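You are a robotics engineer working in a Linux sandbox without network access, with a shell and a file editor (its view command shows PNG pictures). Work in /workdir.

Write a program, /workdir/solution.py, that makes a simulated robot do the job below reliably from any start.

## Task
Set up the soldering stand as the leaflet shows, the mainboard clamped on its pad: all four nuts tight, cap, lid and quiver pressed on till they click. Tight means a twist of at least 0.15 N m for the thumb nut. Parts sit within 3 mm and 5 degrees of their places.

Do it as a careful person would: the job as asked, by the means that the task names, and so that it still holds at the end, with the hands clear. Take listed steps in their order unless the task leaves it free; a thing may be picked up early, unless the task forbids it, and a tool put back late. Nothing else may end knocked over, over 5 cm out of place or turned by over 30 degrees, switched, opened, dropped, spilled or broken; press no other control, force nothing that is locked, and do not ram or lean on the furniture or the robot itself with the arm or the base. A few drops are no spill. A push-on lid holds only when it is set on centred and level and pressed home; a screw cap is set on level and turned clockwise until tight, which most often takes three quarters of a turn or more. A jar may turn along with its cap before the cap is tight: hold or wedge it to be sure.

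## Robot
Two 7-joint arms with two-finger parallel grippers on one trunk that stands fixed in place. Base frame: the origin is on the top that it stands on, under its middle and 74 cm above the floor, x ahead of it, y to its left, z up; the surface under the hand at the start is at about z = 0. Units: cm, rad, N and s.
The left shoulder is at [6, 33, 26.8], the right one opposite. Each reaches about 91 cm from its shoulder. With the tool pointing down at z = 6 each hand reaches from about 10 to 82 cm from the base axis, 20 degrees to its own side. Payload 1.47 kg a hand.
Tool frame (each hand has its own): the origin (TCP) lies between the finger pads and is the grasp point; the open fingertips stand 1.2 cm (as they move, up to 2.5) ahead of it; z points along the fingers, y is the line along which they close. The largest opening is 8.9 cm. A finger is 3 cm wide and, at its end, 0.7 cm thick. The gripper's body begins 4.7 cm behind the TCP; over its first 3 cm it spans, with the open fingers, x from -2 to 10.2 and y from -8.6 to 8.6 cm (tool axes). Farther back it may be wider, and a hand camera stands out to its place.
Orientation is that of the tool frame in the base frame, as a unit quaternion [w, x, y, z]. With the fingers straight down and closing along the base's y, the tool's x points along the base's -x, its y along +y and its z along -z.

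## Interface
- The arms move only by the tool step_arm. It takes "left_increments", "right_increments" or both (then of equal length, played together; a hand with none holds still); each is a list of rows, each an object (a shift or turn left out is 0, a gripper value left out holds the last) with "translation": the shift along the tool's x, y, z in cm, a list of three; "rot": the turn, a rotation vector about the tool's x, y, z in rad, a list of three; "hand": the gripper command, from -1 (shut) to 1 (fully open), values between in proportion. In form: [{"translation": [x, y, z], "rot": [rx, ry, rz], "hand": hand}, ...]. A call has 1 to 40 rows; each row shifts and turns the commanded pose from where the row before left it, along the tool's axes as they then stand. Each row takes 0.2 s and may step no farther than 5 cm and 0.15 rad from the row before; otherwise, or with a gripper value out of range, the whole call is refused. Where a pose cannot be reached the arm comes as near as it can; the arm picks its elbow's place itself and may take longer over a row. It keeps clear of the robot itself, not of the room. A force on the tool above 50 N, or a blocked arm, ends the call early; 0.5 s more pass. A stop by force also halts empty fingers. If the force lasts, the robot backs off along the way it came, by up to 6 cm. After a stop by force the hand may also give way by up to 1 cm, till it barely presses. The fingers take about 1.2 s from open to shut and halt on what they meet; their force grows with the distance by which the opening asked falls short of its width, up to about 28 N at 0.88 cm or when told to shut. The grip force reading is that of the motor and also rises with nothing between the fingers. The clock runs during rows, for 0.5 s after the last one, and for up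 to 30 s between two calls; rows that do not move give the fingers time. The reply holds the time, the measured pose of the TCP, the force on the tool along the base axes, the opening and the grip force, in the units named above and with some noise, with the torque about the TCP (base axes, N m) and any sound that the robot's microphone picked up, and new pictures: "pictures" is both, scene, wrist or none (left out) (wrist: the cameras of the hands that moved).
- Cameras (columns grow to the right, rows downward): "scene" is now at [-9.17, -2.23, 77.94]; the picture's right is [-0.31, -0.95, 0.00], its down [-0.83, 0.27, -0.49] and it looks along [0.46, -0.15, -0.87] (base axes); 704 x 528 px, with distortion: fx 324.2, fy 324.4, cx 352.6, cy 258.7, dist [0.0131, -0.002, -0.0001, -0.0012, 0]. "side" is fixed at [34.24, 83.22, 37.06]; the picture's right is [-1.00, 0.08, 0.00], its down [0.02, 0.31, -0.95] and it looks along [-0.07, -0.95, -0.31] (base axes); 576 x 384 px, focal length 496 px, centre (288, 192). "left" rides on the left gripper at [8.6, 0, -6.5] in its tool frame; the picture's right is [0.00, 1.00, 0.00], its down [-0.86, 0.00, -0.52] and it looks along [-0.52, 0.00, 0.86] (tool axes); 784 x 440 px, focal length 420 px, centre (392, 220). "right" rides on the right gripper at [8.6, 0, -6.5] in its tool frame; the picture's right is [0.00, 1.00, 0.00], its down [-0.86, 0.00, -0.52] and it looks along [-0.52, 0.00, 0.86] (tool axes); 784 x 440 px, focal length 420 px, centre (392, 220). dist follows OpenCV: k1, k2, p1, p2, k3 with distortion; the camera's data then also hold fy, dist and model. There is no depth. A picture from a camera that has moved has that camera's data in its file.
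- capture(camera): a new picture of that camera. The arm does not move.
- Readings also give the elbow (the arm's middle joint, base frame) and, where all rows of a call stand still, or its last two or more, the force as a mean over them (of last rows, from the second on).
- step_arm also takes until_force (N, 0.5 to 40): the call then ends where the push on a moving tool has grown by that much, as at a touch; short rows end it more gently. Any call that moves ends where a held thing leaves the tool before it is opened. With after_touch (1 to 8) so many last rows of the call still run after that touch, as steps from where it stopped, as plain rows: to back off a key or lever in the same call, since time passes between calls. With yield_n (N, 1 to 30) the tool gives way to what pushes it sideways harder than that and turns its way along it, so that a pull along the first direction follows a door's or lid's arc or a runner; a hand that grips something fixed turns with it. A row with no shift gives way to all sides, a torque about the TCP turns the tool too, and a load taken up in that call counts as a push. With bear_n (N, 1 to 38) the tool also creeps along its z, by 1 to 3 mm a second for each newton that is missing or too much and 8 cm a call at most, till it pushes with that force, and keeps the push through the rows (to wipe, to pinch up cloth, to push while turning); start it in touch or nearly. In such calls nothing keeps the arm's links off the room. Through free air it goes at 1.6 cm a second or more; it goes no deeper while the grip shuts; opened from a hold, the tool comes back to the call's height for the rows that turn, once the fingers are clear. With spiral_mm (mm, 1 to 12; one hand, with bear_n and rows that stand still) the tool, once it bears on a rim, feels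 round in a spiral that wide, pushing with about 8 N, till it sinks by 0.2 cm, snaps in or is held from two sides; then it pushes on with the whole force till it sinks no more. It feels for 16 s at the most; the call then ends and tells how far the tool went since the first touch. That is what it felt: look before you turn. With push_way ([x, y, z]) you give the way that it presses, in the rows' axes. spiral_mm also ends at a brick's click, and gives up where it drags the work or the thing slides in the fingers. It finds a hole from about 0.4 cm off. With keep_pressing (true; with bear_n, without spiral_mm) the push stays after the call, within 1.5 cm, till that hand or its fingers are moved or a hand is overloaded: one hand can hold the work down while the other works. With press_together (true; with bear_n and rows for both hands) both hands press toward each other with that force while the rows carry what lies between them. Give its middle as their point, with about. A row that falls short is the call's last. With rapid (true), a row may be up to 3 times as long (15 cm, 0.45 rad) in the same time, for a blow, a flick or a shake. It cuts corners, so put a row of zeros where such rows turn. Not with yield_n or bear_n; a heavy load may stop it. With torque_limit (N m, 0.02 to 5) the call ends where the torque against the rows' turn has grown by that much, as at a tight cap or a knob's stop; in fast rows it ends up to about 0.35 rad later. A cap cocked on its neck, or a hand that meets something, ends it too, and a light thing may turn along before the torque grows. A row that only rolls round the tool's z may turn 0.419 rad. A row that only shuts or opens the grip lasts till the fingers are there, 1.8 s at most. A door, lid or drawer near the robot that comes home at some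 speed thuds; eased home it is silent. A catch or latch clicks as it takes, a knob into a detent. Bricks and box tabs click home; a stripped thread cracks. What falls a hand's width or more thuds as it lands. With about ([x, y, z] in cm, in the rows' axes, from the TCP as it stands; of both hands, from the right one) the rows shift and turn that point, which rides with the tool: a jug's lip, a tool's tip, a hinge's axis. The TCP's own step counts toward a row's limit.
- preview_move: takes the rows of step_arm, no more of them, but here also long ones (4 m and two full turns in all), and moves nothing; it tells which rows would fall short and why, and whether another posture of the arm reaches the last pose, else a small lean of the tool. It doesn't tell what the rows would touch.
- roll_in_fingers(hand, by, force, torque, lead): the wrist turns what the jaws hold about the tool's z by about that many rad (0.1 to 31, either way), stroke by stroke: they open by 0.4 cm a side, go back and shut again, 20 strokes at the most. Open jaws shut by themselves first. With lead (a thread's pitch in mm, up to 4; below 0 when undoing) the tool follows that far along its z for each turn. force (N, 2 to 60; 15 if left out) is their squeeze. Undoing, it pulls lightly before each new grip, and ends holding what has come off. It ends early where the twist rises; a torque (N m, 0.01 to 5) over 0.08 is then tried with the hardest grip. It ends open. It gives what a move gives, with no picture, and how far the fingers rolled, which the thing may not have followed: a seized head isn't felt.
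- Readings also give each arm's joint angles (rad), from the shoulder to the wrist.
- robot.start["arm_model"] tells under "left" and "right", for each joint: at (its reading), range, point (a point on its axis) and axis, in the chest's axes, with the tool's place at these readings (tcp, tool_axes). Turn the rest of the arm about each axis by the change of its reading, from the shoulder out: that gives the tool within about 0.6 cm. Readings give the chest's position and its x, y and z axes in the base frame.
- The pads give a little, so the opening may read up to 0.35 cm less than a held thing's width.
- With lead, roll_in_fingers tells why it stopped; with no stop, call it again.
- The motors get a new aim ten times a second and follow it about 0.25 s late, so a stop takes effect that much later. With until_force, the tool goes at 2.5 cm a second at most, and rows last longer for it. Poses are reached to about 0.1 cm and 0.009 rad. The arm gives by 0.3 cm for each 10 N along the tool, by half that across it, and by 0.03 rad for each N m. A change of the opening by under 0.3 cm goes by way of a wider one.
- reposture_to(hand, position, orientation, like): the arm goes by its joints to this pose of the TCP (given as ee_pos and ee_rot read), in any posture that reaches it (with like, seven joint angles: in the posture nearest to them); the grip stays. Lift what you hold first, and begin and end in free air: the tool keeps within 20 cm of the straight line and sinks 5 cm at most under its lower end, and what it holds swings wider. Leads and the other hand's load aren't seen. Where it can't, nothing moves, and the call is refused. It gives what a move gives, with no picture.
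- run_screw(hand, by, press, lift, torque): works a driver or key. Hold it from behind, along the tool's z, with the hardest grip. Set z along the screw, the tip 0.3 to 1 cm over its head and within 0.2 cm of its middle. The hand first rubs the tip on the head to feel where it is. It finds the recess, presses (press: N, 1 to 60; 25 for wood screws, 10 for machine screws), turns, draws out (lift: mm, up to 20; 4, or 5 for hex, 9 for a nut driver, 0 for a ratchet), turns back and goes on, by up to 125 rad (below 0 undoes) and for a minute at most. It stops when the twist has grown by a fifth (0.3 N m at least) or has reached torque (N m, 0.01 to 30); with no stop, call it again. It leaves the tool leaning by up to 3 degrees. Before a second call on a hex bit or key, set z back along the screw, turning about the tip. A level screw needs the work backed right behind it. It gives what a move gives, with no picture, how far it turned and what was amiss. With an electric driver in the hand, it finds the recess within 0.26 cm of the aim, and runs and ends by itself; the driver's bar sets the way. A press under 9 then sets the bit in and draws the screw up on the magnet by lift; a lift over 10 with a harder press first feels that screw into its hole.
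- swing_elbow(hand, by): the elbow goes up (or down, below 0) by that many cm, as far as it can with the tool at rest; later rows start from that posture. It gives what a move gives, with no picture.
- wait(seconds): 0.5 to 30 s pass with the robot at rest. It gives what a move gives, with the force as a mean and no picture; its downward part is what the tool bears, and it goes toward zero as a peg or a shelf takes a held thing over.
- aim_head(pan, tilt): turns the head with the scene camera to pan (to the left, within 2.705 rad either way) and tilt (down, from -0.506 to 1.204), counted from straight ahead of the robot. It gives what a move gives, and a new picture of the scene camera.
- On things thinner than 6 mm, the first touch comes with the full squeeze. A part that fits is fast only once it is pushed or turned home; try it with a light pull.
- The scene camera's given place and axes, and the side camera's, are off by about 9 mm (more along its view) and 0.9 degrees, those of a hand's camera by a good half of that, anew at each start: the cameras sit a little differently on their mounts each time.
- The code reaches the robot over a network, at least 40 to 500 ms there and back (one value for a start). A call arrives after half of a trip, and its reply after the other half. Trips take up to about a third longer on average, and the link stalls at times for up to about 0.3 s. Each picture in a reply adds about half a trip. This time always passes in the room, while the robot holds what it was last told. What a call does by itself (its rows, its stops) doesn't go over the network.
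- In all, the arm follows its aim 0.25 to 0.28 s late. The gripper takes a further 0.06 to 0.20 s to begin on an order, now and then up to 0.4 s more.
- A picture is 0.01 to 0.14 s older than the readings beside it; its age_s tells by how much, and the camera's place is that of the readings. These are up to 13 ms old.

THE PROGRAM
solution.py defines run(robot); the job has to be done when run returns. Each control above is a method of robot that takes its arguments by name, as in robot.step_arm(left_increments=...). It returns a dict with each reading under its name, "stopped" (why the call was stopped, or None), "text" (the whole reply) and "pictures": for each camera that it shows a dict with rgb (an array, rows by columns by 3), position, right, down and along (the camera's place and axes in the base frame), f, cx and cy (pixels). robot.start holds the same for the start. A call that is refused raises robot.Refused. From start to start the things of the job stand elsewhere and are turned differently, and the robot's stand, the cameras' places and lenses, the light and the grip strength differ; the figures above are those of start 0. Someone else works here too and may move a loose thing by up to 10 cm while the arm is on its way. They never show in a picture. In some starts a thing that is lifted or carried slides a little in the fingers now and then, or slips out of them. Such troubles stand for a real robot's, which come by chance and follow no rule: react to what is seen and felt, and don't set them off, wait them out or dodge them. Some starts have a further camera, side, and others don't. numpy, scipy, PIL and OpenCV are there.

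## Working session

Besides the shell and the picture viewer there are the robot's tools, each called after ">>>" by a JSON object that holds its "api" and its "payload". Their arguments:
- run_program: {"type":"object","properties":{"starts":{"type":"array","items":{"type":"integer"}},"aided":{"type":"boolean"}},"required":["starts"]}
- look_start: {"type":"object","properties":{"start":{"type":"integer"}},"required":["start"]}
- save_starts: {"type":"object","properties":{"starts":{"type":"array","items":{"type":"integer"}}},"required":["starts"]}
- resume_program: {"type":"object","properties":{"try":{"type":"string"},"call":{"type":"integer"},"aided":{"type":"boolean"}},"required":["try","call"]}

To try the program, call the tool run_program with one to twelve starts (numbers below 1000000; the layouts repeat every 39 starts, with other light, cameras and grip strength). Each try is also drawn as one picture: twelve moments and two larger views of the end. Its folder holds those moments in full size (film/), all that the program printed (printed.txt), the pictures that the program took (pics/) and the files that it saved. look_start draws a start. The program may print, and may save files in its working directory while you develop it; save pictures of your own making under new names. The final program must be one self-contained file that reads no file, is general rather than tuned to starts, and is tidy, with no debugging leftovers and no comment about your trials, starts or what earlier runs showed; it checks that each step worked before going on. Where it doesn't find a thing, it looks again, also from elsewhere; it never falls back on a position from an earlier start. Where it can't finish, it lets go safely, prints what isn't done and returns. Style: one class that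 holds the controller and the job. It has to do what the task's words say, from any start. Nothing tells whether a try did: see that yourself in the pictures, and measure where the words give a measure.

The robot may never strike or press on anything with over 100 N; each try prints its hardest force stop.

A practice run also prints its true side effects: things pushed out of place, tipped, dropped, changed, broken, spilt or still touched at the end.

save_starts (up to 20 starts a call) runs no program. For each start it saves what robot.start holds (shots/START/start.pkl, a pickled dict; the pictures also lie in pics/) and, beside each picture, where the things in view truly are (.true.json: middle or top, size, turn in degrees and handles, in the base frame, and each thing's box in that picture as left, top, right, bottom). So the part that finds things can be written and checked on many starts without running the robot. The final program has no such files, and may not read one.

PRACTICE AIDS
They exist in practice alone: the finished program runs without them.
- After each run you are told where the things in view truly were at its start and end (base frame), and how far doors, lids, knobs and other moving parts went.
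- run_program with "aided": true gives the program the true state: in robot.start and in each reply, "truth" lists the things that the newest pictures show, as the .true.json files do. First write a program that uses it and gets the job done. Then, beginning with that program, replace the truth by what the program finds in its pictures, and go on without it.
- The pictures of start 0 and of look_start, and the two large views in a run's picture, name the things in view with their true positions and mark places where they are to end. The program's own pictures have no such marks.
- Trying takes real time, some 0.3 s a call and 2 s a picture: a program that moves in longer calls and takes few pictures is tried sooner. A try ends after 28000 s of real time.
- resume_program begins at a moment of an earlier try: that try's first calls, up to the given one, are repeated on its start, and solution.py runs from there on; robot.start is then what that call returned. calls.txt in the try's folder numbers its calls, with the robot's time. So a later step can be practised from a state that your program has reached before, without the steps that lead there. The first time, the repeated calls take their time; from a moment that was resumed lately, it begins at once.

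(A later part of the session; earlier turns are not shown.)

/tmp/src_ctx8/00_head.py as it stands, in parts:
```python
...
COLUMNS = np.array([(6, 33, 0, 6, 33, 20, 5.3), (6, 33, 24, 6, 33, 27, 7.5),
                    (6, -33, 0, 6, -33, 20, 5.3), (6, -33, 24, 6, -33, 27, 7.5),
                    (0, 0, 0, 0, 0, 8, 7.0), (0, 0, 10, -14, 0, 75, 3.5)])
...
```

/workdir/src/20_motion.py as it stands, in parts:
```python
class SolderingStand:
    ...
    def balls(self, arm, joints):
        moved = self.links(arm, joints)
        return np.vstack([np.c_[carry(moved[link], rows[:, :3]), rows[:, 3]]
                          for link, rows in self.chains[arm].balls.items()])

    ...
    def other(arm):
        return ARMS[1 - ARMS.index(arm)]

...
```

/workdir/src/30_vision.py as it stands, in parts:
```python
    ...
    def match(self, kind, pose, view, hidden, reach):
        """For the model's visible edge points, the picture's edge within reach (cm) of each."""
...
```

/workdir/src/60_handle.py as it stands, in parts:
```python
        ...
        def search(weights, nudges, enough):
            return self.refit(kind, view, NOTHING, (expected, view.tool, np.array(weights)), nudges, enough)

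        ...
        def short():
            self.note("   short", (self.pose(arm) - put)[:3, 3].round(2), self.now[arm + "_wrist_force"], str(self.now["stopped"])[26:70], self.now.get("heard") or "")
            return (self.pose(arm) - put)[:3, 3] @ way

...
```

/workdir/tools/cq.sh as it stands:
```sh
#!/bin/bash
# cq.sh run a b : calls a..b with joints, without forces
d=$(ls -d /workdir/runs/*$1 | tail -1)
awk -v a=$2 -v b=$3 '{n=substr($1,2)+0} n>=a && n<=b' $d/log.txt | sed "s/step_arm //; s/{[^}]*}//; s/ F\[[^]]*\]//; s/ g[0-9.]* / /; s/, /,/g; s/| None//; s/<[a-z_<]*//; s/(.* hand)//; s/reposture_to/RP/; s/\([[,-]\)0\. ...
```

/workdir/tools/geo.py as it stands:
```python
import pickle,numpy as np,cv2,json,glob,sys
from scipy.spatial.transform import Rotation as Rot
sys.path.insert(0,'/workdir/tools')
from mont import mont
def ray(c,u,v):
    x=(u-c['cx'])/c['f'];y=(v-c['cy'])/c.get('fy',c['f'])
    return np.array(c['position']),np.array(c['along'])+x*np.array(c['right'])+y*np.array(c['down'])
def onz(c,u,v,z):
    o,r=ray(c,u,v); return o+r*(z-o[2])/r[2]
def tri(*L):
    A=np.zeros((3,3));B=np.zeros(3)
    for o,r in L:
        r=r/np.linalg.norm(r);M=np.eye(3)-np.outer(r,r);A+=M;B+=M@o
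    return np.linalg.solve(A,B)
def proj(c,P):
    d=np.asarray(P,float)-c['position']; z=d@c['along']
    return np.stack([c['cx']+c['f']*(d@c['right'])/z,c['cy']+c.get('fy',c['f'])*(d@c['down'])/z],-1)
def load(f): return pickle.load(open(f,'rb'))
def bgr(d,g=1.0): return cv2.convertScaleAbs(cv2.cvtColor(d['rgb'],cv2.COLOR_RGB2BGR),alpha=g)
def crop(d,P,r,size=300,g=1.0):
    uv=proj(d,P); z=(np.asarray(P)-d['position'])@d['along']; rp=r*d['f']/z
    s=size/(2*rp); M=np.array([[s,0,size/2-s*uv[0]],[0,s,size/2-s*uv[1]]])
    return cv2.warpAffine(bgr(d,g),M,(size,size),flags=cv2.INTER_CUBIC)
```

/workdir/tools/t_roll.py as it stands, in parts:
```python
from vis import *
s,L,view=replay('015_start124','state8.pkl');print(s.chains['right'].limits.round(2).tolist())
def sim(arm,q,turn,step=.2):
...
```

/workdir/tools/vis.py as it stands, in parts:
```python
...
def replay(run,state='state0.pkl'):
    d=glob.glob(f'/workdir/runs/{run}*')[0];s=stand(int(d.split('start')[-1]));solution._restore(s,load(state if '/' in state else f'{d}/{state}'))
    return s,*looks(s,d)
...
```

View /workdir/runs/015_start135/film/00_0s.png

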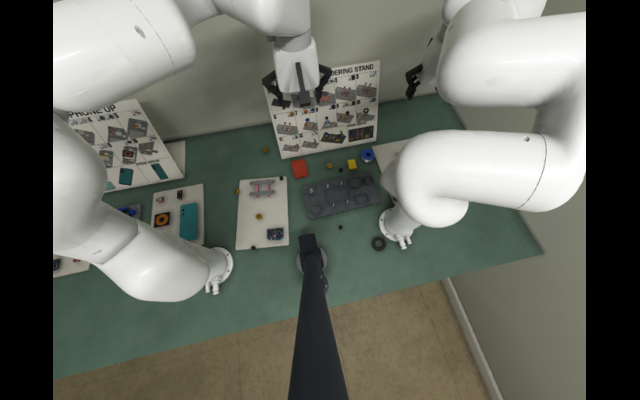

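View /workdir/shots/18/pics/000_scene.png

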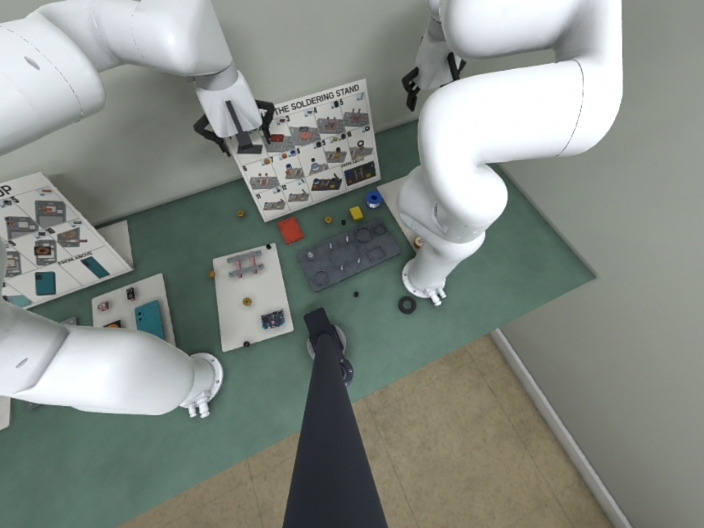

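```bash
cd /workdir; tools/cq.sh 015_start135 633 637 330; tools/cq.sh 015_start135 657 662 330;  echo; python3 tools/lg.py 015_start145 2050 2260 "." 30 | cut -c1-190; tools/cq.sh 015_start145 680 686 330
```

```text
#633 t2149.8 r n1 approach  -> [25.57,-28.38,7.92] w1.88 q[.93,-1.12,-.97,3.08,-.95,1.15,.85]  | hardest press of base,trunk or arm so far: 33 N / stops so far: 2
#634 t2151.7 r n4 lower  -> [25.52,-28.38,6.89] w1.88 q[.93,-1.08,-1.01,3.09,-.99,1.11,.85]  | hardest press of base,trunk or arm so far: 33 N / stops so far: 2
#635 t2154.7 r n12 lower  -> [25.44,-28.38,5.78] w1.88 q[.94,-1.04,-1.07,3.1,-1.05,1.06,.87] | row 11 : TOUCH | heard: snap / hardest press of base,trunk or arm so far: 33 N / stops so far: 2
#636 t2156.1 r n1 grip  -> [25.45,-28.4,5.9] w2.72 q[.94,-1.04,-1.06,3.1,-1.04,1.06,.87]  | hardest press of base,trunk or arm so far: 33 N / stops so far: 2
#637 t2157.9 r n5 let_go  -> [25.4,-28.33,10.39] w2.72 q[.94,-1.21,-.87,3.05,-.85,1.26,.83]  | hardest press of base,trunk or arm so far: 33 N / stops so far: 2
#657 t2210.4 r n2 approach  -> [19.89,-28.5,20.59] w1.51 q[1.1,-.49,-.89,2.51,-.07,1.8,-2.71]  | hardest press of base,trunk or arm so far: 33 N / stops so far: 2
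#658 t2212.2 r n4 lower  -> [20.14,-28.46,19.84] w1.51 q[1.1,-.48,-.9,2.52,-.07,1.77,-2.73]  | hardest press of base,trunk or arm so far: 33 N / stops so far: 2
#659 t2219.2 r n31 lower  -> [22.66,-28.29,14.61] w1.51 q[1.2,-.21,-1.05,2.51,-.01,1.6,-2.92] | row 31 : TOUCH | heard: pop / hardest press of base,trunk or arm so far: 33 N / stops so far: 2
#660 t2220.9 r n1 grip  -> [22.66,-28.29,14.61] w2.32 q[1.2,-.21,-1.05,2.51,-.01,1.6,-2.92]  | hardest press of base,trunk or arm so far: 33 N / stops so far: 2
#661 t2222.7 r n5 let_go  -> [26.12,-28.17,17.59] w2.32 q[1.22,-.11,-1.07,2.35,.03,1.7,-2.99]  | hardest press of base,trunk or arm so far: 33 N / stops so far: 2
#662 t2224.6 r n3 rise  -> [26.45,-28.11,25.1] w2.32 q[1.18,-.27,-.98,2.22,-.0,1.92,-2.85]  | hardest press of base,trunk or arm so far: 33 N / stops so far: 2

2055#648 locate quiver [19.8 -70.73 .03] 0 .74
2055#648 plan quiver right direct .44 [. -. 4.72] lean 0 slants [0,0] to [26.1 -34. 1.] 0 
2064#651 follow quiver [-.01 .03 -.] .006 .83
2071#654 hold quiver [-.04 . 3.86] change [-.02 . .] [-. . .008] .61
2080#658 hold quiver [-.04 .01 3.85] change [-. . -.] [. -. .] .6
2080#658 follow base [.03 .02 -.02] -.0 .48
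2084#660  short [-.01 -.02 .21] [.1,.0,.6] T
2085#661  pressed 12.0 [-.04 -.01 .08] [-.9,-.2,.3] T['snap']
2088#663 follow quiver [-.15 -.03 .] .0 .79
2088#663 ===== 19 iron
2101#669 locate iron [35.31 -59.29 2.] 90 .75
2101#669 plan iron right direct 2.11 [8.73 . 9.25] lean 50 slants [40,25] to [26.6 -33.9 2.8] 25 
2110#672 follow iron [-. .04 -.] .005 .77
2118#676 hold iron [.27 .01 2.07] change [.02 .01 -.] [-.003 . .003] .76
2126#680 hold iron [.27 .01 2.11] change [-. . .04] [-.001 -.001 .001] .76
2126#680 follow base [-.05 -.09 -.] -.008 .5
2135#682 ODD lower<insert<bring_in<attemp stopped in row 30 (right T
2135#682  short [-.29 .08 .32] [.0,-.4,-1.3] T
2138#684 follow iron [-3.1 -.02 -.] -.004 .42
2138#684 follow base [.07 -.02 .01] .009 .67
2138#684 follow iron [-2.68 -.04 -.] -.006 .42
2138#684 follow base [. -. .] .0 .67
2150#690 examine iron [-.26 .08 -.02] 3.4 .21
2162#694 locate iron [8.2 -41.28 1.92] 90 .23
2240#744 FAILED 19 iron
2240#744 ===== inspect
2257#750 examine mainboard [.24 .07 .02] .9 .61
2257#750 examine bar [.03 -.03 -.1] 1.4 .8
2257#750 examine bar [-. -.07 -.17] 1.6 .76
2257#750 examine nut [.04 .04 .07] 1.0 .81
... 39
#680 t2126.3 r n2 approach  -> [19.62,-33.59,20.77] w1.46 q[-.03,-.81,.0,2.73,-.01,1.66,-.02]  | 
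#681 t2127.9 r n4 lower  -> [20.02,-33.91,20.0] w1.46 q[-.04,-.78,-.0,2.74,-.01,1.62,-.03]  | 
#682 t2134.6 r n31 lower  -> [22.25,-33.91,15.05] w1.46 q[-.04,-.62,-.0,2.79,-.01,1.4,-.02] | row 30 : TOUCH | heard: pop
#683 t2135.9 r n1 grip  -> [22.23,-34.0,15.04] w2.29 q[-.04,-.62,-.0,2.79,-.01,1.4,-.02]  | 
#684 t2137.5 r n5 let_go  -> [24.19,-33.98,19.06] w2.29 q[-.04,-.59,-.0,2.66,-.01,1.51,-.02]  | 
#685 t2139.1 r n3 rise  -> [27.01,-34.04,24.9] w2.29 q[-.04,-.53,-.0,2.44,-.01,1.66,-.02]  | 
#686 t2140.9 r n1 grip  -> [26.98,-34.04,24.92] w8.88 q[-.04,-.53,-.0,2.44,-.01,1.66,-.02]  | 
```

```bash
cd /workdir; for r in 015_start132 015_start142 015_start144 015_start149 014_start98 014_start99 014_start103; do echo == $r; awk '/===== 18 quiver/{p=1} /===== inspect/{p=0} p' runs/$r/printed.txt | grep -v "locate\|follow quiver\|POSTURE" | head -22 | cut -c1-170| sed 's/0\././g;s/  */ /g'; done
```

```text
== 015_start132
1897.2 #566 ===== 18 quiver
191.0 #572 plan quiver left direct .18 [ . -. 4.72] lean 0 slants [0, 0] to [35.3 -3.4 1.1] 0 
1926.3 #579 hold quiver [.05 .01 3.86] change [ .02 .01 -. ] [. .001 .004] .61
1932.8 #582 hold quiver [.05 .01 3.84] change [ . . -.01] [ . . -.01] .61
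1932.8 #582 follow base [ .02 -.06 .01] .005 .48
1937.3 #584 short [-.01 -.01 .13] [.0, .3, .2] nd): the force on the tool changed by as muc 
1939.8 #585 pressed 12.0 [-.03 -.04 . ] [.8, -.8, .4] d): the force on the tool changed by as much ['snap']
1942.8 #587 ===== 19 iron
1958.0 #593 plan iron left direct 3.84 [-11.01 . 4.87] lean 75 slants [15, 50] to [35.9 -3.4 2.9] 25 
1968.4 #598 follow iron [ .05 -.01 -. ] .003 .78
1975.2 #601 hold iron [-.45 .03 2.08] change [-.02 .02 -. ] [. . .001] .77
1983.2 #606 hold iron [-.45 .02 2.09] change [-. -. .01] [.001 .001 .002] .78
1983.2 #606 follow base [.06 .05 .01] -.003 .78
1991.8 #608 short [-.01 .05 .21] [-.4, 1.0, .7] nd): the force on the tool changed by as muc 
1994.6 #610 follow iron [-.94 -.02 -. ] .0 .71
1994.6 #610 follow base [ .02 -.01 .02] .004 .68
1994.6 #610 follow iron [-.88 -.02 -. ] -.0 .75
== 015_start142
1952.3 #562 ===== 18 quiver
1967.4 #570 quiver [ 17.1 -37.6 .4] 10 .69
1967.4 #570 quiver [ 11.6 -35.6 .5] 2 .25
1967.4 #570 quiver [ 25.7 -42.4 .1] 3 .2
1967.4 #570 quiver [ 16.8 -4.1 .4] 3 .15
1984.6 #577 plan quiver right detour 2.18 [.65 . 3.12] lean 30 slants [18, 30] to [ 43. -57. .1] 0 
2003.9 #584 hold quiver [.11 .01 2.38] change [-.07 .01 -. ] [ .001 -.002 -.067] .63
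2035.2 #599 plan quiver right direct .14 [ . -. 4.72] lean 0 slants [0, 0] to [4.4 -1. 1.1] 0 
2048.5 #605 hold quiver [-.05 .01 3.87] change [-.03 .01 -. ] [. .001 .01 ] .57
206.7 #610 hold quiver [-.06 .01 3.86] change [-. . -.01] [ . -. .002] .58
206.7 #610 follow base [ .03 .05 -.01] -.0 .53
2064.9 #612 short [.12 .04 .52] [-1.6, -.4, .8] nd): the force on the tool changed by as muc 
2066.6 #613 short [.11 .03 .51] [-.6, -.9, .4] nd): the force on the tool changed by as muc 
2069.5 #614 short [ .02 -.07 -. ] [1.3, -.3, 1.4] nd): it sank and bears again, or is held fro snap
2072.9 #616 ===== 19 iron
2085.9 #622 plan iron right direct 4.27 [-11.01 . 4.87] lean 75 slants [21, 50] to [4.3 -.5 2.9] 25 
2091.7 #625 follow iron [ .02 .03 -. ] -.002 .81
2098.8 #628 hold iron [-.45 .03 2.04] change [-.05 .03 -. ] [-.001 .003 -.003] .7
2105.9 #631 hold iron [-.45 .03 2.02] change [-. . -.03] [ . -. .001] .73
2105.9 #631 follow base [-.06 .05 .01] .0 .54
2115.0 #633 short [ .04 -.09 .09] [.1, -.6, .9] and): the force on the tool changed by as mu 
2118.5 #635 follow iron [-. -.11 -. ] .004 .51
== 015_start144
1811.0 #517 ===== 18 quiver
1824.4 #523 plan quiver right direct .33 [ . -. 4.72] lean 0 slants [0, 0] to [37. -4.7 1.1] 0 
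1842.8 #530 hold quiver [-.08 -. 3.82] change [-.03 -. -. ] [ . -.002 -.005] .61
1852.0 #533 hold quiver [-.08 -.01 3.8 ] change [ . -.01 -.02] [ . .002 -.003] .62
1852.0 #533 follow base [-.03 .03 . ] .002 .54
1856.1 #535 short [-.02 -.06 .5 ] [.3, -.7, .9] nd): the force on the tool changed by as muc 
1858.3 #536 short [-.08 -.02 .03] [1.1, 1.8, -2.1] nd): the force on the tool changed by as muc snap
1861.5 #538 ===== 19 iron
1876.0 #544 plan iron left direct 3.78 [-11.01 . 4.87] lean 75 slants [15, 50] to [37.4 -4.7 2.9] 25 
1888.3 #549 follow iron [-.03 .1 -. ] .003 .77
1895.5 #552 hold iron [-.48 .02 2.07] change [-.01 .02 -. ] [-.001 -.001 -.002] .75
1904.2 #557 hold iron [-.48 .02 2.07] change [-. . .] [-. .001 -.001] .77
1904.2 #557 follow base [-.08 .15 . ] .0 .72
1913.1 #559 short [-.09 -.09 .1 ] [-.2, .5, .9] nd): the force on the tool changed by as muc 
1916.1 #561 follow iron [-.14 -.03 -. ] .004 .53
== 015_start149
1841.7 #502 ===== 18 quiver
1856.1 #509 plan quiver right direct 3.39 [1.14 . 3.41] lean 20 slants [20, 20] to [ 36.2 -44.3 1. ] 0 
1879.2 #520 plan quiver right direct 3.39 [1.14 . 3.41] lean 20 slants [20, 20] to [ 36.2 -44.3 1. ] 0 
1894.5 #527 hold quiver [.7 . 2.71] change [-.12 . -. ] [-. . .08] .27
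1902.0 #531 hold quiver [ .82 -. 2.5 ] change [-. -. -.21] [-.001 .001 .061] .39
1902.0 #531 follow base [ .03 -.03 .01] -.001 .65
1906.4 #533 short [.1 .02 .44] [-.4, .8, -.8] nd): the force on the tool changed by as muc 
1908.0 #534 short [.11 .02 .42] [-.3, .6, -.2] nd): the force on the tool changed by as muc 
1925.5 #535 short [.2 .25 .13] [-.3, .8, 9.6] 
1928.0 #536 pressed 12.0 [.2 .24 .13] [2.4, -.7, 1.6] nd): the force on the tool changed by as muc []
193.5 #537 pressed 17.0 [.21 .26 .14] [2.2, -2.4, -.3] nd): the force on the tool changed by as muc []
1933.9 #538 pressed 22.0 [.21 .26 .13] [3.0, -.4, .1] and): the force on the tool changed by as mu []
1937.0 #540 follow base [.02 . .01] .002 .53
1937.0 #540 follow base [-. -. .01] .0 .53
1952.0 #546 examine quiver [.05 .02 .19] .5 .7
1965.1 #550 plan quiver right direct .02 [ . -. 4.72] lean 0 slants [0, 0] to [ 36.3 -44.3 1. ] 0 entered
198.7 #556 hold quiver [-.09 -.01 3.83] change [ .01 -. . ] [ . .001 -.007] .47
1982.7 #557 pressed 12.0 [ .04 -. .1 ] [-.2, -.6, -.3] nd): the force on the tool changed by as muc ['snap']
1986.0 #559 ===== 19 iron
1999.7 #565 plan iron right direct 2.11 [8.73 . 9.25] lean 50 slants [40, 25] to [ 36.7 -44.3 2.9] 25 
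2009.0 #568 follow iron [-.02 .04 -. ] .008 .71
2016.4 #571 hold iron [.35 . 2.21] change [ .02 . -. ] [-.002 . .002] .72
== 014_start98
727.3 #311 ===== 18 quiver
741.6 #317 plan quiver right direct .05 [ . -. 4.72] lean 0 slants [0, 0] to [ 31.3 -49.2 1.1] 0 
757.2 #323 hold quiver [-. . 3.89] change [-.02 .01 -. ] [. .002 .009] .62
764.5 #326 hold quiver [-.01 -. 3.88] change [-. -. -.] [-. . -.002] .63
764.5 #326 follow base [-.02 .01 -.03] -.0 .59
769.5 #328 short [-.01 -.03 .1 ] [.1, -.2, 1.2] and): the force on the tool changed by as mu 
771.9 #329 pressed 12.0 [-.05 -.01 -.01] [.6, -.7, .8] nd): the force on the tool changed by as muc ['snap']
775.5 #331 ===== 19 iron
79.0 #337 plan iron right direct 2.15 [8.73 . 9.25] lean 50 slants [40, 25] to [ 31.8 -49.2 3. ] 25 
799.7 #340 follow iron [.01 .02 . ] .003 .75
807.2 #343 hold iron [.34 . 2.17] change [ . . -.] [-.002 -. .003] .76
816.9 #347 hold iron [.35 . 2.17] change [. . .] [ .002 . -.002] .77
816.9 #347 follow base [ .05 .03 -. ] .001 .64
826.0 #349 short [-.23 -.04 .08] [.0, -.2, .0] and): the force on the tool changed by as mu 
829.4 #351 follow iron [-.44 -.08 -. ] -.002 .67
829.4 #351 follow base [-. -.02 -.01] .0 .81
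829.4 #351 follow iron [-.45 -.06 -. ] -.002 .68
829.4 #351 follow base [-. . -.01] -.0 .81
843.2 #357 examine iron [-.16 .13 -.17] 1.5 .39
856.1 #361 plan iron right direct .51 [ 6.54 . 11.26] lean 35 slants [7, 10] to [ 31.8 -49.3 2.9] 25 
863.9 #364 follow iron [-.23 .14 -. ] .006 .82
871.5 #367 hold iron [.29 . 2.3 ] change [-.02 . . ] [ .005 -. -.004] .55
== 014_start99
676.2 #289 ===== 18 quiver
69.1 #297 plan quiver right detour 2.58 [-3.1 . .29] lean 110 slants [31, 31] to [ 11.2 -14.6 1.5] 79 
701.5 #300 ODD step_arm travel<seize<attempt<fill<ru None right hand out of reach, approached as far as the arm can: row 3 (row 3: the arm would meet the robot's body; sh
71.4 #306 plan quiver right detour 2.63 [-3.1 . .29] lean 110 slants [31, 31] to [ 11.2 -14.6 1.5] 79 
721.8 #309 ODD step_arm travel<seize<attempt<fill<ru None right hand out of reach, approached as far as the arm can: row 3 (row 3: the arm would meet the robot's body; sh
73.6 #315 plan quiver right detour 2.63 [-3.1 . .29] lean 110 slants [31, 31] to [ 11.2 -14.6 1.5] 79 
741.3 #317 ODD step_arm travel<seize<attempt<fill<ru None right hand out of reach, approached as far as the arm can: row 3 (row 3: the arm would meet the robot's body; sh
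75.2 #323 plan quiver right detour 2.64 [-3.1 . .29] lean 110 slants [31, 31] to [ 11.2 -14.6 1.5] 79 
76.7 #325 ODD step_arm travel<seize<attempt<fill<ru None right hand out of reach, approached as far as the arm can: row 3 (row 3: the arm would meet the robot's body; sh
769.6 #331 plan quiver left detour 2.56 [ 2.15 -. .84] lean 100 slants [21, 21] to [38.7 54.5 1.5] 79 
811.5 #349 plan quiver right detour 2.69 [-3.1 . .29] lean 110 slants [31, 31] to [ 11.2 -14.6 1.4] 79 
825.2 #353 ODD step_arm travel<seize<attempt<fill<ru None right hand out of reach, approached as far as the arm can: row 3 (row 3: the arm would meet the robot's body; sh
834.1 #359 plan quiver right detour 2.63 [-3.1 . .29] lean 110 slants [31, 31] to [ 11.2 -14.6 1.5] 79 
844.1 #361 ODD step_arm travel<seize<attempt<fill<ru None right hand out of reach, approached as far as the arm can: row 3 (row 3: the arm would meet the robot's body; sh
853.0 #367 plan quiver right detour 2.61 [-3.1 . .29] lean 110 slants [31, 31] to [ 11.2 -14.6 1.5] 79 
863.9 #370 ODD step_arm travel<seize<attempt<fill<ru None right hand out of reach, approached as far as the arm can: row 3 (row 3: the arm would meet the robot's body; sh
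863.9 #370 FAILED 18 quiver
863.9 #370 ===== 19 iron
874.0 #375 plan iron left direct 3.96 [-11.01 . 4.87] lean 75 slants [15, 51] to [28.2 2.2 3. ] 25 
885.9 #380 follow iron [ .09 -.05 -. ] -.0 .76
893.7 #384 hold iron [-.48 .01 1.99] change [-.02 .01 -. ] [-. -.001 -.002] .75
904.3 #389 hold iron [-.49 -. 1.99] change [-.01 -.01 . ] [-.001 .002 -.003] .72
== 014_start103
517.4 #262 ===== 18 quiver
53.6 #270 plan quiver right detour 2.37 [.65 . 3.12] lean 30 slants [23, 30] to [ 44. -57. .1] 0 
548.1 #277 hold quiver [ .12 -.02 2.28] change [-.12 -.02 -. ] [ . .002 -.027] .59
55.9 #277 FELL quiver [ 16.7 -37.6 .3] from 4.7
552.0 #279 ODD step_arm rise<views_from<views_on<loc stopped in row 1 (right hand): the held thing left the tool; the commanded pose is now the measured one
566.0 #287 quiver [ 16.3 -4.9 1.4] 92 .51
566.0 #287 quiver [ 16.2 -4.9 1.3] 93 .5
566.0 #287 quiver [ 11.7 -34.3 .3] 2 .21
566.0 #287 quiver [ 31.5 -42.3 . ] 2 .18
58.0 #293 quiver [ 16.4 -4.9 1.3] 79 .52
58.0 #293 quiver [ 16.3 -4.9 1.2] 79 .51
606.8 #309 quiver [ 16.8 -41.1 1.6] 90 .56
606.8 #309 quiver [ 16.4 -4.7 1.6] 90 .55
606.8 #309 quiver [26.8 -9. 1.1] 1 .36
606.8 #309 quiver [4.3 .3 1. ] 1 .34
606.8 #309 quiver [ 11.6 -34.3 -.1] 0 .3
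606.8 #309 quiver [ 25.9 -1.8 2.2] 79 .27
606.8 #309 quiver [ 38.7 -11.5 2.1] 80 .27
606.8 #309 quiver [36.4 -5.6 1.7] 91 .26
606.8 #309 quiver [24.3 -2.3 2.6] 79 .26
606.8 #309 quiver [2.4 -5. 1.1] 0 .25
606.8 #309 quiver [ 33.2 -1.6 .4] 1 .23
```

```bash
cd /workdir; cat shots/0/pics/000_scene.true.json | head -c 2500; echo; ls runs/015_start132/film; tail -5 runs/015_start132/calls.txt | cut -c1-200; grep -h "examine iron\|follow iron" runs/01[145]*/printed.txt | cut -c1-80 | tail -50
```

```text
{"time_s": 0.0, "things": [{"name": "soldering stand base", "centre": [33.3, -17.0, 2.4], "size": [29.0, 14.0, 4.8], "yaw": -90.0, "tilt": 0, "foot_top_z": [0.0, 4.8], "box": [294, 217, 408, 287]}, {"name": "small heat pad", "centre": [24.7, 29.1, 0.5], "size": [8.4, 5.8, 1.0], "yaw": 136.0, "tilt": 0, "foot_top_z": [0.0, 1.0], "box": [158, 311, 201, 353]}, {"name": "customer mainboard", "centre": [27.6, 5.7, 1.5], "size": [6.3, 4.5, 0.4], "yaw": -90.0, "tilt": 0, "foot_top_z": [1.3, 1.7], "box": [260, 280, 286, 300]}, {"name": "black spacer", "centre": [10.5, -9.6, 0.5], "size": [1.4, 1.4, 1.1], "yaw": -41.0, "tilt": 0, "foot_top_z": [0.0, 1.1], "box": [349, 332, 355, 340]}, {"name": "black spacer", "centre": [15.9, 6.8, 0.5], "size": [1.4, 1.4, 1.1], "yaw": 5.0, "tilt": 0, "foot_top_z": [0.0, 1.1], "box": [276, 333, 284, 340]}, {"name": "black spacer", "centre": [36.2, 21.5, 0.5], "size": [1.4, 1.4, 1.1], "yaw": 85.0, "tilt": 0, "foot_top_z": [0.0, 1.1], "box": [204, 278, 211, 284]}, {"name": "black spacer", "centre": [30.5, 14.3, 1.0], "size": [1.4, 1.4, 1.1], "yaw": -20.0, "tilt": 0, "foot_top_z": [0.5, 1.6], "box": [235, 288, 242, 295]}, {"name": "clamp bar", "centre": [44.2, 10.5, 1.6], "size": [1.4, 10.0, 0.5], "yaw": 0.0, "tilt": 0, "foot_top_z": [1.3, 1.8], "box":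 [225, 236, 262, 250]}, {"name": "clamp bar", "centre": [48.8, 10.5, 1.6], "size": [1.4, 10.0, 0.5], "yaw": 0.0, "tilt": 0, "foot_top_z": [1.3, 1.8], "box": [222, 223, 259, 237]}, {"name": "large solder reel", "centre": [45.3, -37.2, 1.9], "size": [5.2, 4.9, 2.8], "yaw": -95.0, "tilt": 0, "foot_top_z": [0.5, 3.3], "box": [393, 187, 411, 206]}, {"name": "sealed rosin tin", "centre": [26.2, -40.1, 1.4], "size": [3.8, 3.8, 1.7], "yaw": 110.0, "tilt": 0, "foot_top_z": [0.5, 2.2]}, {"name": "brass wool pot", "centre": [17.2, -10.6, 1.4], "size": [4.8, 4.8, 2.8], "yaw": -174.0, "tilt": 0, "foot_top_z": [0.0, 2.8], "box": [338, 298, 357, 319]}, {"name": "tip wiper", "centre": [17.4, -27.2, 0.7], "size": [4.4, 3.2, 1.4], "yaw": -122.0, "tilt": 0, "foot_top_z": [0.0, 1.4], "box": [398, 281, 417, 297]}, {"name": "cordless iron", "centre": [36.7, -52.3, 2.1], "size": [1.6, 1.6, 17.2], "yaw": -90.0, "tilt": 90, "foot_top_z": [1.2, 2.9]}, {"name": "thumb nut", "centre": [35.9, 29.1, 0.7], "size": [2.2, 2.2, 1.3], "yaw": 8.0, "tilt": 0, "foot_top_z": [0.0, 1.3], "box": [171, 286, 182, 295]}, {"name": "thumb nut", "centre": [34.8, 9.2, 1.2], "size": [2.2, 2.2, 1.3], "yaw": 146.0, "tilt": 0, "foot_top_z"
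00_0s.png
01_46s.png
02_87s.png
03_172s.png
04_272s.png
05_419s.png
06_584s.png
07_835s.png
08_1100s.png
09_1396s.png
10_1701s.png
11_2017s.png
615 2006.5 s step_arm
616 2011.4 s reposture_to
617 2012.7 s step_arm
618 2015.0 s step_arm
619 2016.9 s reposture_to
829.4 #351 follow iron [-0.44 -0.08 -0.  ] -0.002 0.67
829.4 #351 follow iron [-0.45 -0.06 -0.  ] -0.002 0.68
843.2 #357 examine iron [-0.16  0.13 -0.17] 1.5 0.39
863.9 #364 follow iron [-0.23  0.14 -0.  ] 0.006 0.82
892.0 #375 follow iron [-0.73 -0.01 -0.  ] -0.002 0.8
892.0 #375 follow iron [-0.7  -0.09 -0.  ] -0.004 0.76
905.8 #381 examine iron [-0.24  0.1  -0.24] 2.0 0.47
920.8 #386 examine iron [-0.08  0.07 -0.04] 0.6 0.6
885.9 #380 follow iron [ 0.09 -0.05 -0.  ] -0.0 0.76
915.8 #393 follow iron [0.1  0.05 0.  ] -0.001 0.21
915.8 #393 follow iron [0.13 0.09 0.  ] -0.002 0.19
928.2 #399 examine iron [-0.13  0.06  0.09] 0.9 0.31
2209.6 #728 follow iron [-0.02 -0.01  0.  ] 0.004 0.69
2274.1 #758 follow iron [ 0.   -0.02 -0.  ] -0.001 0.55
2317.8 #778 follow iron [ 0.02  0.05 -0.  ] 0.001 0.79
2356.2 #796 follow iron [ 0.17  0.02 -0.  ] 0.022 0.69
2395.8 #815 follow iron [ 0.08  0.03 -0.  ] 0.002 0.76
2433.3 #833 follow iron [ 0.03  0.05 -0.  ] -0.0 0.78
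2471.4 #851 follow iron [ 0.06  0.05 -0.  ] 0.002 0.8
2509.6 #869 follow iron [ 0.03  0.02 -0.  ] 0.001 0.77
1816.4 #649 follow iron [ 0.01  0.04 -0.  ] 0.002 0.75
1877.1 #680 follow iron [ 0.01  0.03 -0.  ] 0.002 0.81
1903.9 #694 follow iron [ 0.07 -0.42 -0.  ] -0.003 0.64
1916.7 #701 examine iron [ 0.15 -0.45 -0.01] 3.8 0.77
1968.4 #598 follow iron [ 0.05 -0.01 -0.  ] 0.003 0.78
1994.6 #610 follow iron [-0.94 -0.02 -0.  ] 0.0 0.71
1994.6 #610 follow iron [-0.88 -0.02 -0.  ] -0.0 0.75
2012.7 #617 examine iron [-0.37 -0.1  -0.17] 3.1 0.66
2191.4 #650 follow iron [ 0.01 -0.05 -0.  ] 0.0 0.82
2222.7 #661 follow iron [ 0.23 -0.39 -0.  ] -0.015 0.33
2222.7 #661 follow iron [-0.02  0.4  -0.  ] 0.0 0.35
2236.0 #667 examine iron [ 0.21  0.15 -0.03] 4.3 0.27
1492.9 #636 follow iron [-0.  0.  0.] 0.002 0.74
1557.0 #664 follow iron [-0.03 -0.02  0.  ] 0.002 0.81
1585.0 #676 follow iron [-0.99 -0.04 -0.  ] 0.002 0.72
1585.0 #676 follow iron [-0.88 -0.02 -0.  ] 0.003 0.72
1600.0 #683 examine iron [-0.15  0.12  0.11] 1.3 0.61
2091.7 #625 follow iron [ 0.02  0.03 -0.  ] -0.002 0.81
2118.5 #635 follow iron [-0.   -0.11 -0.  ] 0.004 0.51
2137.6 #642 examine iron [ 0.31 -0.15 -0.13] 2.1 0.67
1888.3 #549 follow iron [-0.03  0.1  -0.  ] 0.003 0.77
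1916.1 #561 follow iron [-0.14 -0.03 -0.  ] 0.004 0.53
1935.3 #568 examine iron [-0.3  -0.11 -0.16] 3.1 0.73
2110.3 #672 follow iron [-0.    0.04 -0.  ] 0.005 0.77
2137.5 #684 follow iron [-3.1  -0.02 -0.  ] -0.004 0.42
2137.5 #684 follow iron [-2.68 -0.04 -0.  ] -0.006 0.42
2150.4 #690 examine iron [-0.26  0.08 -0.02] 3.4 0.21
2009.0 #568 follow iron [-0.02  0.04 -0.  ] 0.008 0.71
2037.6 #579 follow iron [-0.74 -0.   -0.  ] -0.002 0.61
2053.4 #586 examine iron [-0.07 -0.09 -0.21] 1.3 0.69
```

View /workdir/runs/015_start132/film.png

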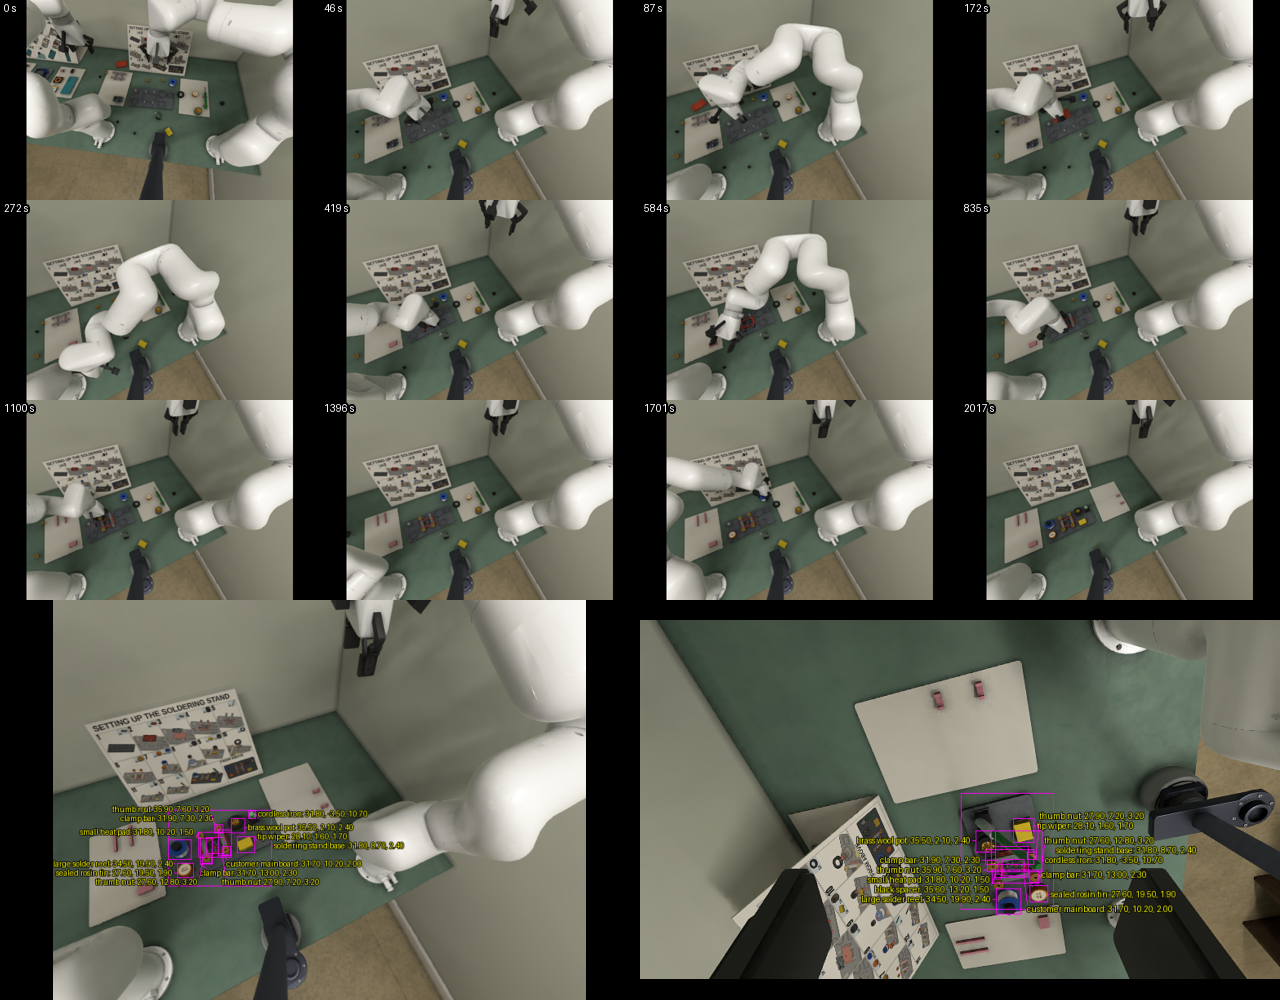

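```bash
cd /workdir
cp -r src /tmp/src_ctx9; cat > tools/t_ref.py <<'E'
from vis import *
import re,glob,ast
s,L,view=replay('015_start124','state8.pkl')
names=[f'L{l}.{k}' for l,rows in s.chains['right'].balls.items() for k in range(len(rows))]
def gaps(arm,q):
    b=s.balls(arm,q);p=b[:,:3]
    off,along=p[...,None,:]-COLUMNS[:,:3],COLUMNS[:,3:6]-COLUMNS[:,:3]
    share=np.clip((off*along).sum(-1)/(along**2).sum(1),0,1)
    g=np.linalg.norm(off-share[...,None]*along,axis=-1)-COLUMNS[:,6]-b[:,3:]
    if arm=='left': g=g[:,[2,3,0,1,4,5]]
    th=s.chains[s.other(arm)].parked
    o=(np.linalg.norm(p[:,None]-th[:,:3],axis=2)-th[:,3]-b[:,3:]).min(1)
    g=np.c_[g,o];g[:2,2:4]=99
    return g
cols='ofoot oshld foot shld drum head oarm'.split()
ok=[];ref=[]
for f in sorted(glob.glob('../runs/01[345]_*/log.txt')):
    for l in open(f):
        m=re.match(r'#(\d+) t\S+ (\w+) (\w) .* q(\[[^\]]*\]) \| (.*)',l)
        if not m: continue
        arm='left' if m[3]=='l' else 'right';q=np.array(ast.literal_eval(m[4]))
        if 'refused' in m[5] and m[2]=='reposture_to':
            ref.append((f[12:20],m[1],arm,q,np.array(ast.literal_eval(re.search(r'LIKE(\[[^\]]*\])',l)[1])),'R'+m[5][9:22]))
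        elif 'would meet' in m[5]: ref.append((f[12:20],m[1],arm,q,q,'M'+re.search(r'would meet (.{12})',l)[1]))
        elif m[2] in('reposture_to','step_arm'): ok.append(gaps(arm,q))
ok=np.array(ok);mn=ok.min(0);pickle.dump((ok,ref),open('/tmp/ref.pkl','wb'))
print(len(ok),len(ref));print(cols)
for n,r in zip(names,mn): print(n,r.round(1))
seen=set()
for f,c,arm,q,like,why in ref:
    key=(arm,*np.round(like[:6]/.15))
    if key in seen: continue
    seen.add(key)
    g=gaps(arm,like);d=g-mn;d[g>6]=99;i,j=np.unravel_index(d.argmin(),d.shape)
    print(f[-3:],c,arm[0],why[:1]+why[-5:],str(like.round(1).tolist()).replace(' ','').replace('0.','.'),names[i],cols[j],round(g[i,j],1),round(d[i,j],1))
E
cd tools; python3 t_ref.py | cut -c1-120 | head -120
```

```text
Traceback (most recent call last):
  File "/workdir/tools/t_ref.py", line 26, in <module>
    ok=np.array(ok);mn=ok.min(0);pickle.dump((ok,ref),open('/tmp/ref.pkl','wb'))
                                 ^^^^^^
NameError: name 'pickle' is not defined. Did you forget to import 'pickle'?
```

```bash
cd /workdir/tools; sed -i 's/^import re,glob,ast/import re,glob,ast,pickle/' t_ref.py; python3 t_ref.py | cut -c1-120 | head -130
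```

```text
9209 119
['ofoot', 'oshld', 'foot', 'shld', 'drum', 'head', 'oarm']
L2.0 [42.2 39.3 99.  99.  16.1 12.5 40.2]
L2.1 [34.4 31.1 99.  99.  12.9  5.9 31.8]
L3.0 [26.8 22.4 15.3 12.6 13.9  0.6 22.4]
L4.0 [25.2 19.2 13.6  9.1 19.6  1.8 17.3]
L4.1 [20.9 15.5  9.8  4.6 18.6 -1.8 13.9]
L4.2 [13.8  9.   5.  -0.7 14.8 -2.7  8.8]
L5.0 [ 7.5  3.4  2.7 -1.7  7.6 -2.   2.1]
L7.0 [6.5 3.6 5.2 3.2 7.9 0.8 1. ]
L7.1 [5.6 3.6 7.  2.4 5.4 3.4 4. ]
L7.2 [5.  3.3 5.8 1.5 2.8 4.4 6.1]
L7.3 [4.3 3.5 4.2 1.9 1.4 4.5 9.1]
L7.4 [ 2.6  3.9  3.5  0.6  1.2  1.9 10.5]
L7.5 [3.3 3.6 3.7 0.6 0.  1.4 9.6]
L7.6 [ 4.4  4.7  5.   3.5  1.4  3.7 11.6]
L7.7 [5.8 4.7 4.9 2.5 2.3 3.4 9.8]
L7.8 [3.6 2.9 3.  1.2 0.6 1.1 6.5]
L7.9 [6.  4.6 5.9 3.2 3.8 2.8 9.2]
L7.10 [ 3.1  5.6  3.9  1.7  0.2  2.8 10. ]
L7.11 [ 4.2  5.2  3.6  1.7  0.1  2.2 12.5]
106 113 r R no w [-.1,-1.0,1.0,3.0,1.0,1.0,-1.6] L4.2 shld 2.3 3.0
79/ 117 l Mer ar [.5,.3,1.0,2.2,-.4,.6,-2.8] L7.7 oshld 5.9 1.3
79/ 137 l Mer ar [.5,.3,1.0,2.2,-.4,.5,-2.8] L7.7 oshld 5.7 1.0
79/ 273 r Mot's  [-.4,-1.5,1.0,3.0,1.0,1.6,2.9] L4.0 head 4.4 2.7
79/ 287 r Mot's  [-.4,-1.5,1.0,3.0,.9,1.6,2.9] L4.0 head 4.9 3.1
79/ 324 r R no w [-.2,-1.0,.5,2.3,.5,1.8,2.9] L2.0 ofoot 53.4 99.0
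85/ 107 r R no w [-.3,-1.4,1.0,3.1,.9,1.6,-.8] L4.2 shld 2.1 2.8
85/ 160 r R no w [.2,-1.1,.8,3.1,.8,1.2,-.5] L4.1 shld 5.9 1.3
85/ 187 r Mot's  [.6,-1.0,.4,3.2,.4,1.0,-.2] L4.2 shld -0.7 0.0
85/ 190 r R no w [.0,-1.4,1.0,3.1,1.0,1.5,-.7] L4.2 shld 2.1 2.8
85/ 232 r Mot's  [.4,-.9,.4,3.2,.6,.9,-2.1] L4.2 shld -0.7 0.0
85/ 234 r R no w [.1,-1.1,.7,3.1,.8,1.2,-2.3] L4.1 shld 5.2 0.6
85/ 243 r R no w [-.2,-1.4,1.0,3.1,1.1,1.6,-2.5] L7.5 foot 4.7 1.0
85/ 283 r R no w [-.2,-1.4,1.0,3.1,1.1,1.6,-2.5] L7.5 foot 4.6 0.9
98/ 106 r R no w [-.3,-1.1,.9,3.1,.8,1.2,-.5] L4.2 shld 1.5 2.2
98/ 113 r R no w [-.3,-1.1,1.0,3.1,1.0,1.1,-.5] L4.2 shld 1.5 2.2
98/ 149 r R no w [-.3,-1.1,.9,3.1,.8,1.2,-.5] L4.2 shld 1.8 2.5
98/ 163 r R no w [-.4,-1.1,1.0,3.1,1.0,1.1,-.6] L4.2 shld 1.8 2.5
99/ 300 r Mot's  [.1,-.6,-.0,3.0,.3,1.2,-2.7] L7.5 foot 4.0 0.3
119 135 r Mer ar [1.4,.4,.0,2.0,-.1,1.2,-.1] L7.0 oshld 3.7 0.0
119 736 r R no w [-1.0,-.8,-.0,3.1,1.0,.7,-1.8] L4.1 shld 6.0 1.4
124 215 r R no w [-.2,-.8,.9,3.0,.8,.9,-1.6] L4.2 shld 2.6 3.3
132 100 r R no w [.6,.3,1.0,2.1,-.3,.9,-3.0] L7.8 head 5.7 4.6
132 158 r R no w [.5,.2,1.0,2.2,-.2,.6,-3.0] L7.4 oshld 5.4 1.6
132 216 l Mot's  [.5,-.6,.0,3.0,.1,1.3,.2] L7.11 foot 4.1 0.5
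132 226 r Mot's  [1.2,.6,.0,1.7,.6,1.0,1.1] L7.11 ofoot 4.3 0.1
132 236 l Mot's  [2.4,.3,-1.3,2.7,.0,1.4,2.9] L7.11 foot 5.1 1.5
132 248 r Mot's  [1.1,.6,.1,2.0,1.6,.9,-2.5] L7.8 ofoot 4.5 0.8
135 105 l R no w [1.5,.2,-.0,2.0,.0,.9,.4] L7.4 oshld 3.8 -0.1
135 117 r Mer ar [1.5,.3,.0,2.2,.2,.5,2.2] L7.2 oshld 4.4 1.1
135 234 r R no w [.1,-.9,.9,3.0,.8,1.0,.2] L4.2 shld 3.4 4.1
135 494 r R no w [-.2,-.8,.9,3.0,.8,.9,-.6] L4.2 shld 2.8 3.5
135 511 l R no w [2.0,-1.1,-.2,1.5,1.1,3.1,-2.2] L2.0 ofoot 64.2 99.0
135 518 r R no w [1.7,-.8,.2,2.6,.1,2.0,-1.2] L7.11 shld 0.4 -1.3
135 529 l R no w [.5,-.9,.5,1.2,-.5,3.0,-1.6] L2.0 ofoot 59.4 99.0
135 536 l R no w [1.3,-.4,.1,2.3,-.4,1.2,-1.7] L2.0 ofoot 59.5 99.0
135 537 l Mer ar [1.4,.3,.5,1.8,-.4,1.1,-1.4] L7.2 oarm 5.3 -0.8
135 543 r Mot's  [-2.5,.4,-1.3,2.6,.1,1.4,2.7] L7.8 foot 5.9 2.9
135 555 l R no w [1.5,.0,.1,2.1,-.4,1.0,-1.4] L7.5 oarm 5.8 -3.8
135 558 r R no w [1.5,-1.2,-.1,2.5,-.1,2.2,.4] L7.11 shld 0.2 -1.5
135 572 l Mot's  [2.6,.9,-.6,1.7,-.8,1.2,2.3] L4.0 head 3.4 1.6
135 595 r Mot's  [-2.5,.4,-1.3,2.6,.1,1.4,2.7] L7.8 foot 6.0 2.9
135 606 l R no w [1.3,-.4,.0,2.3,-.4,1.2,-1.7] L2.0 ofoot 59.7 99.0
135 607 l R no w [1.2,-.0,.3,1.8,-.3,1.4,-1.6] L2.0 ofoot 56.4 99.0
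135 619 l R no w [2.8,.0,-.4,.3,-.8,3.1,1.5] L2.0 ofoot 55.7 99.0
135 643 r R no w [-1.7,-.9,.3,3.1,1.1,1.2,-2.0] L4.1 shld 5.8 1.2
135 708 r Mot's  [-1.6,1.3,1.4,2.6,-.5,1.8,-2.3] L7.11 foot 4.5 0.9
135 710 r R no w [-.9,-.0,1.0,1.6,-.1,3.1,-2.3] L2.0 ofoot 55.5 99.0
135 722 r Mot's  [-1.6,1.4,1.4,2.6,-.6,1.8,-2.2] L7.11 foot 4.9 1.3
135 732 l Mot's  [1.1,1.0,-.0,1.1,.9,1.7,-2.6] L7.11 ofoot 3.7 -0.6
135 742 r Mot's  [.2,.1,.0,2.6,.2,1.5,-2.8] L7.11 foot 4.1 0.5
137 85 l R no w [.8,.1,-.0,2.5,-2.2,.9,2.7] L2.0 ofoot 54.8 99.0
137 123 r R no w [1.7,.1,-1.2,2.4,.0,1.8,-.5] L2.0 ofoot 54.9 99.0
137 175 r R no w [-.8,-.9,.8,3.0,.8,1.0,.9] L3.0 head 3.3 2.7
137 196 r R no w [-.8,-.8,.9,3.0,.8,.9,-2.2] L4.2 shld 2.6 3.3
137 303 l Mot's  [1.2,.9,.0,1.2,.6,1.2,1.3] L7.11 ofoot 4.3 0.1
137 315 r Mot's  [1.7,.3,-1.3,2.7,.0,1.4,2.8] L7.10 foot 5.2 1.3
137 327 r Mot's  [-1.7,.3,1.2,2.7,-.1,1.4,-2.8] L7.11 foot 5.0 1.4
137 332 r Mot's  [-1.6,.4,1.1,2.7,-.2,1.3,-2.8] L7.11 foot 5.0 1.4
137 363 r Mot's  [-1.4,.5,1.3,2.6,-.3,1.5,-2.8] L7.8 foot 4.8 1.8
137 365 r Mot's  [-1.5,.5,1.4,2.6,-.3,1.6,-2.8] L7.8 foot 4.9 1.8
137 407 l Mot's  [1.1,.8,.0,1.7,1.6,1.1,-2.4] L7.10 ofoot 4.8 1.8
137 424 r R no w [-.6,-.9,.8,3.0,.8,1.0,-.5] L3.0 head 4.3 3.7
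137 532 r R no w [-1.2,-.9,.9,3.0,.8,1.0,.4] L3.0 head 2.7 2.1
138 97 r Mer ar [1.3,.1,.1,2.3,.8,.6,-1.7] L7.8 oshld 5.7 2.8
138 97 r R no w [1.2,-.1,.1,2.4,.7,.8,-1.2] L2.0 ofoot 57.2 99.0
138 98 r R no w [.6,-.2,.1,2.0,.4,1.3,-1.7] L2.0 ofoot 57.2 99.0
138 114 r Mer ar [.4,.6,1.2,2.2,-.9,.7,-2.8] L7.2 oshld 5.2 1.9
138 189 r R no w [3.0,-.7,-.6,.9,.1,3.1,1.4] L2.0 ofoot 56.6 99.0
138 206 r Mer ar [1.5,.2,.1,2.2,.2,.6,-1.0] L7.9 oshld 3.7 -0.9
138 214 r R no w [3.0,.7,-.9,-.0,-.2,3.1,3.0] L2.0 ofoot 54.4 99.0
142 31 l R no w [1.2,.4,.5,2.0,-1.0,1.6,2.6] L7.0 oshld 4.2 0.6
142 282 l R no w [1.7,.4,-1.4,2.9,1.9,1.6,-2.9] L4.2 shld 5.6 6.3
142 293 r R no w [3.0,-.3,-.4,1.3,.1,3.0,1.4] L2.0 ofoot 56.2 99.0
142 308 r Mer ar [.3,.6,1.3,2.2,-.8,.7,-2.8] L7.8 drum 3.6 3.0
142 376 r R no w [.6,.2,1.0,2.3,-.3,.5,-3.0] L7.8 head 4.7 3.6
142 444 r R no w [.9,-1.7,-.5,3.1,-.5,1.7,.9] L7.6 shld 2.4 -1.2
144 305 r R no w [1.5,.2,-.0,2.1,.0,.9,1.8] L7.5 oshld 4.2 0.6
145 85 r R no w [-.0,-.9,.9,3.1,.8,1.0,-1.5] L4.2 shld 1.8 2.5
145 305 l R no w [.0,-.1,.6,2.7,-2.3,.8,2.8] L2.0 ofoot 55.8 99.0
145 592 l R no w [.6,.3,1.0,2.1,-.3,.9,-2.9] L7.2 oshld 5.1 1.8
145 594 l R no w [1.8,-1.0,.4,.7,-.2,3.1,-2.2] L2.0 ofoot 64.0 99.0
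```

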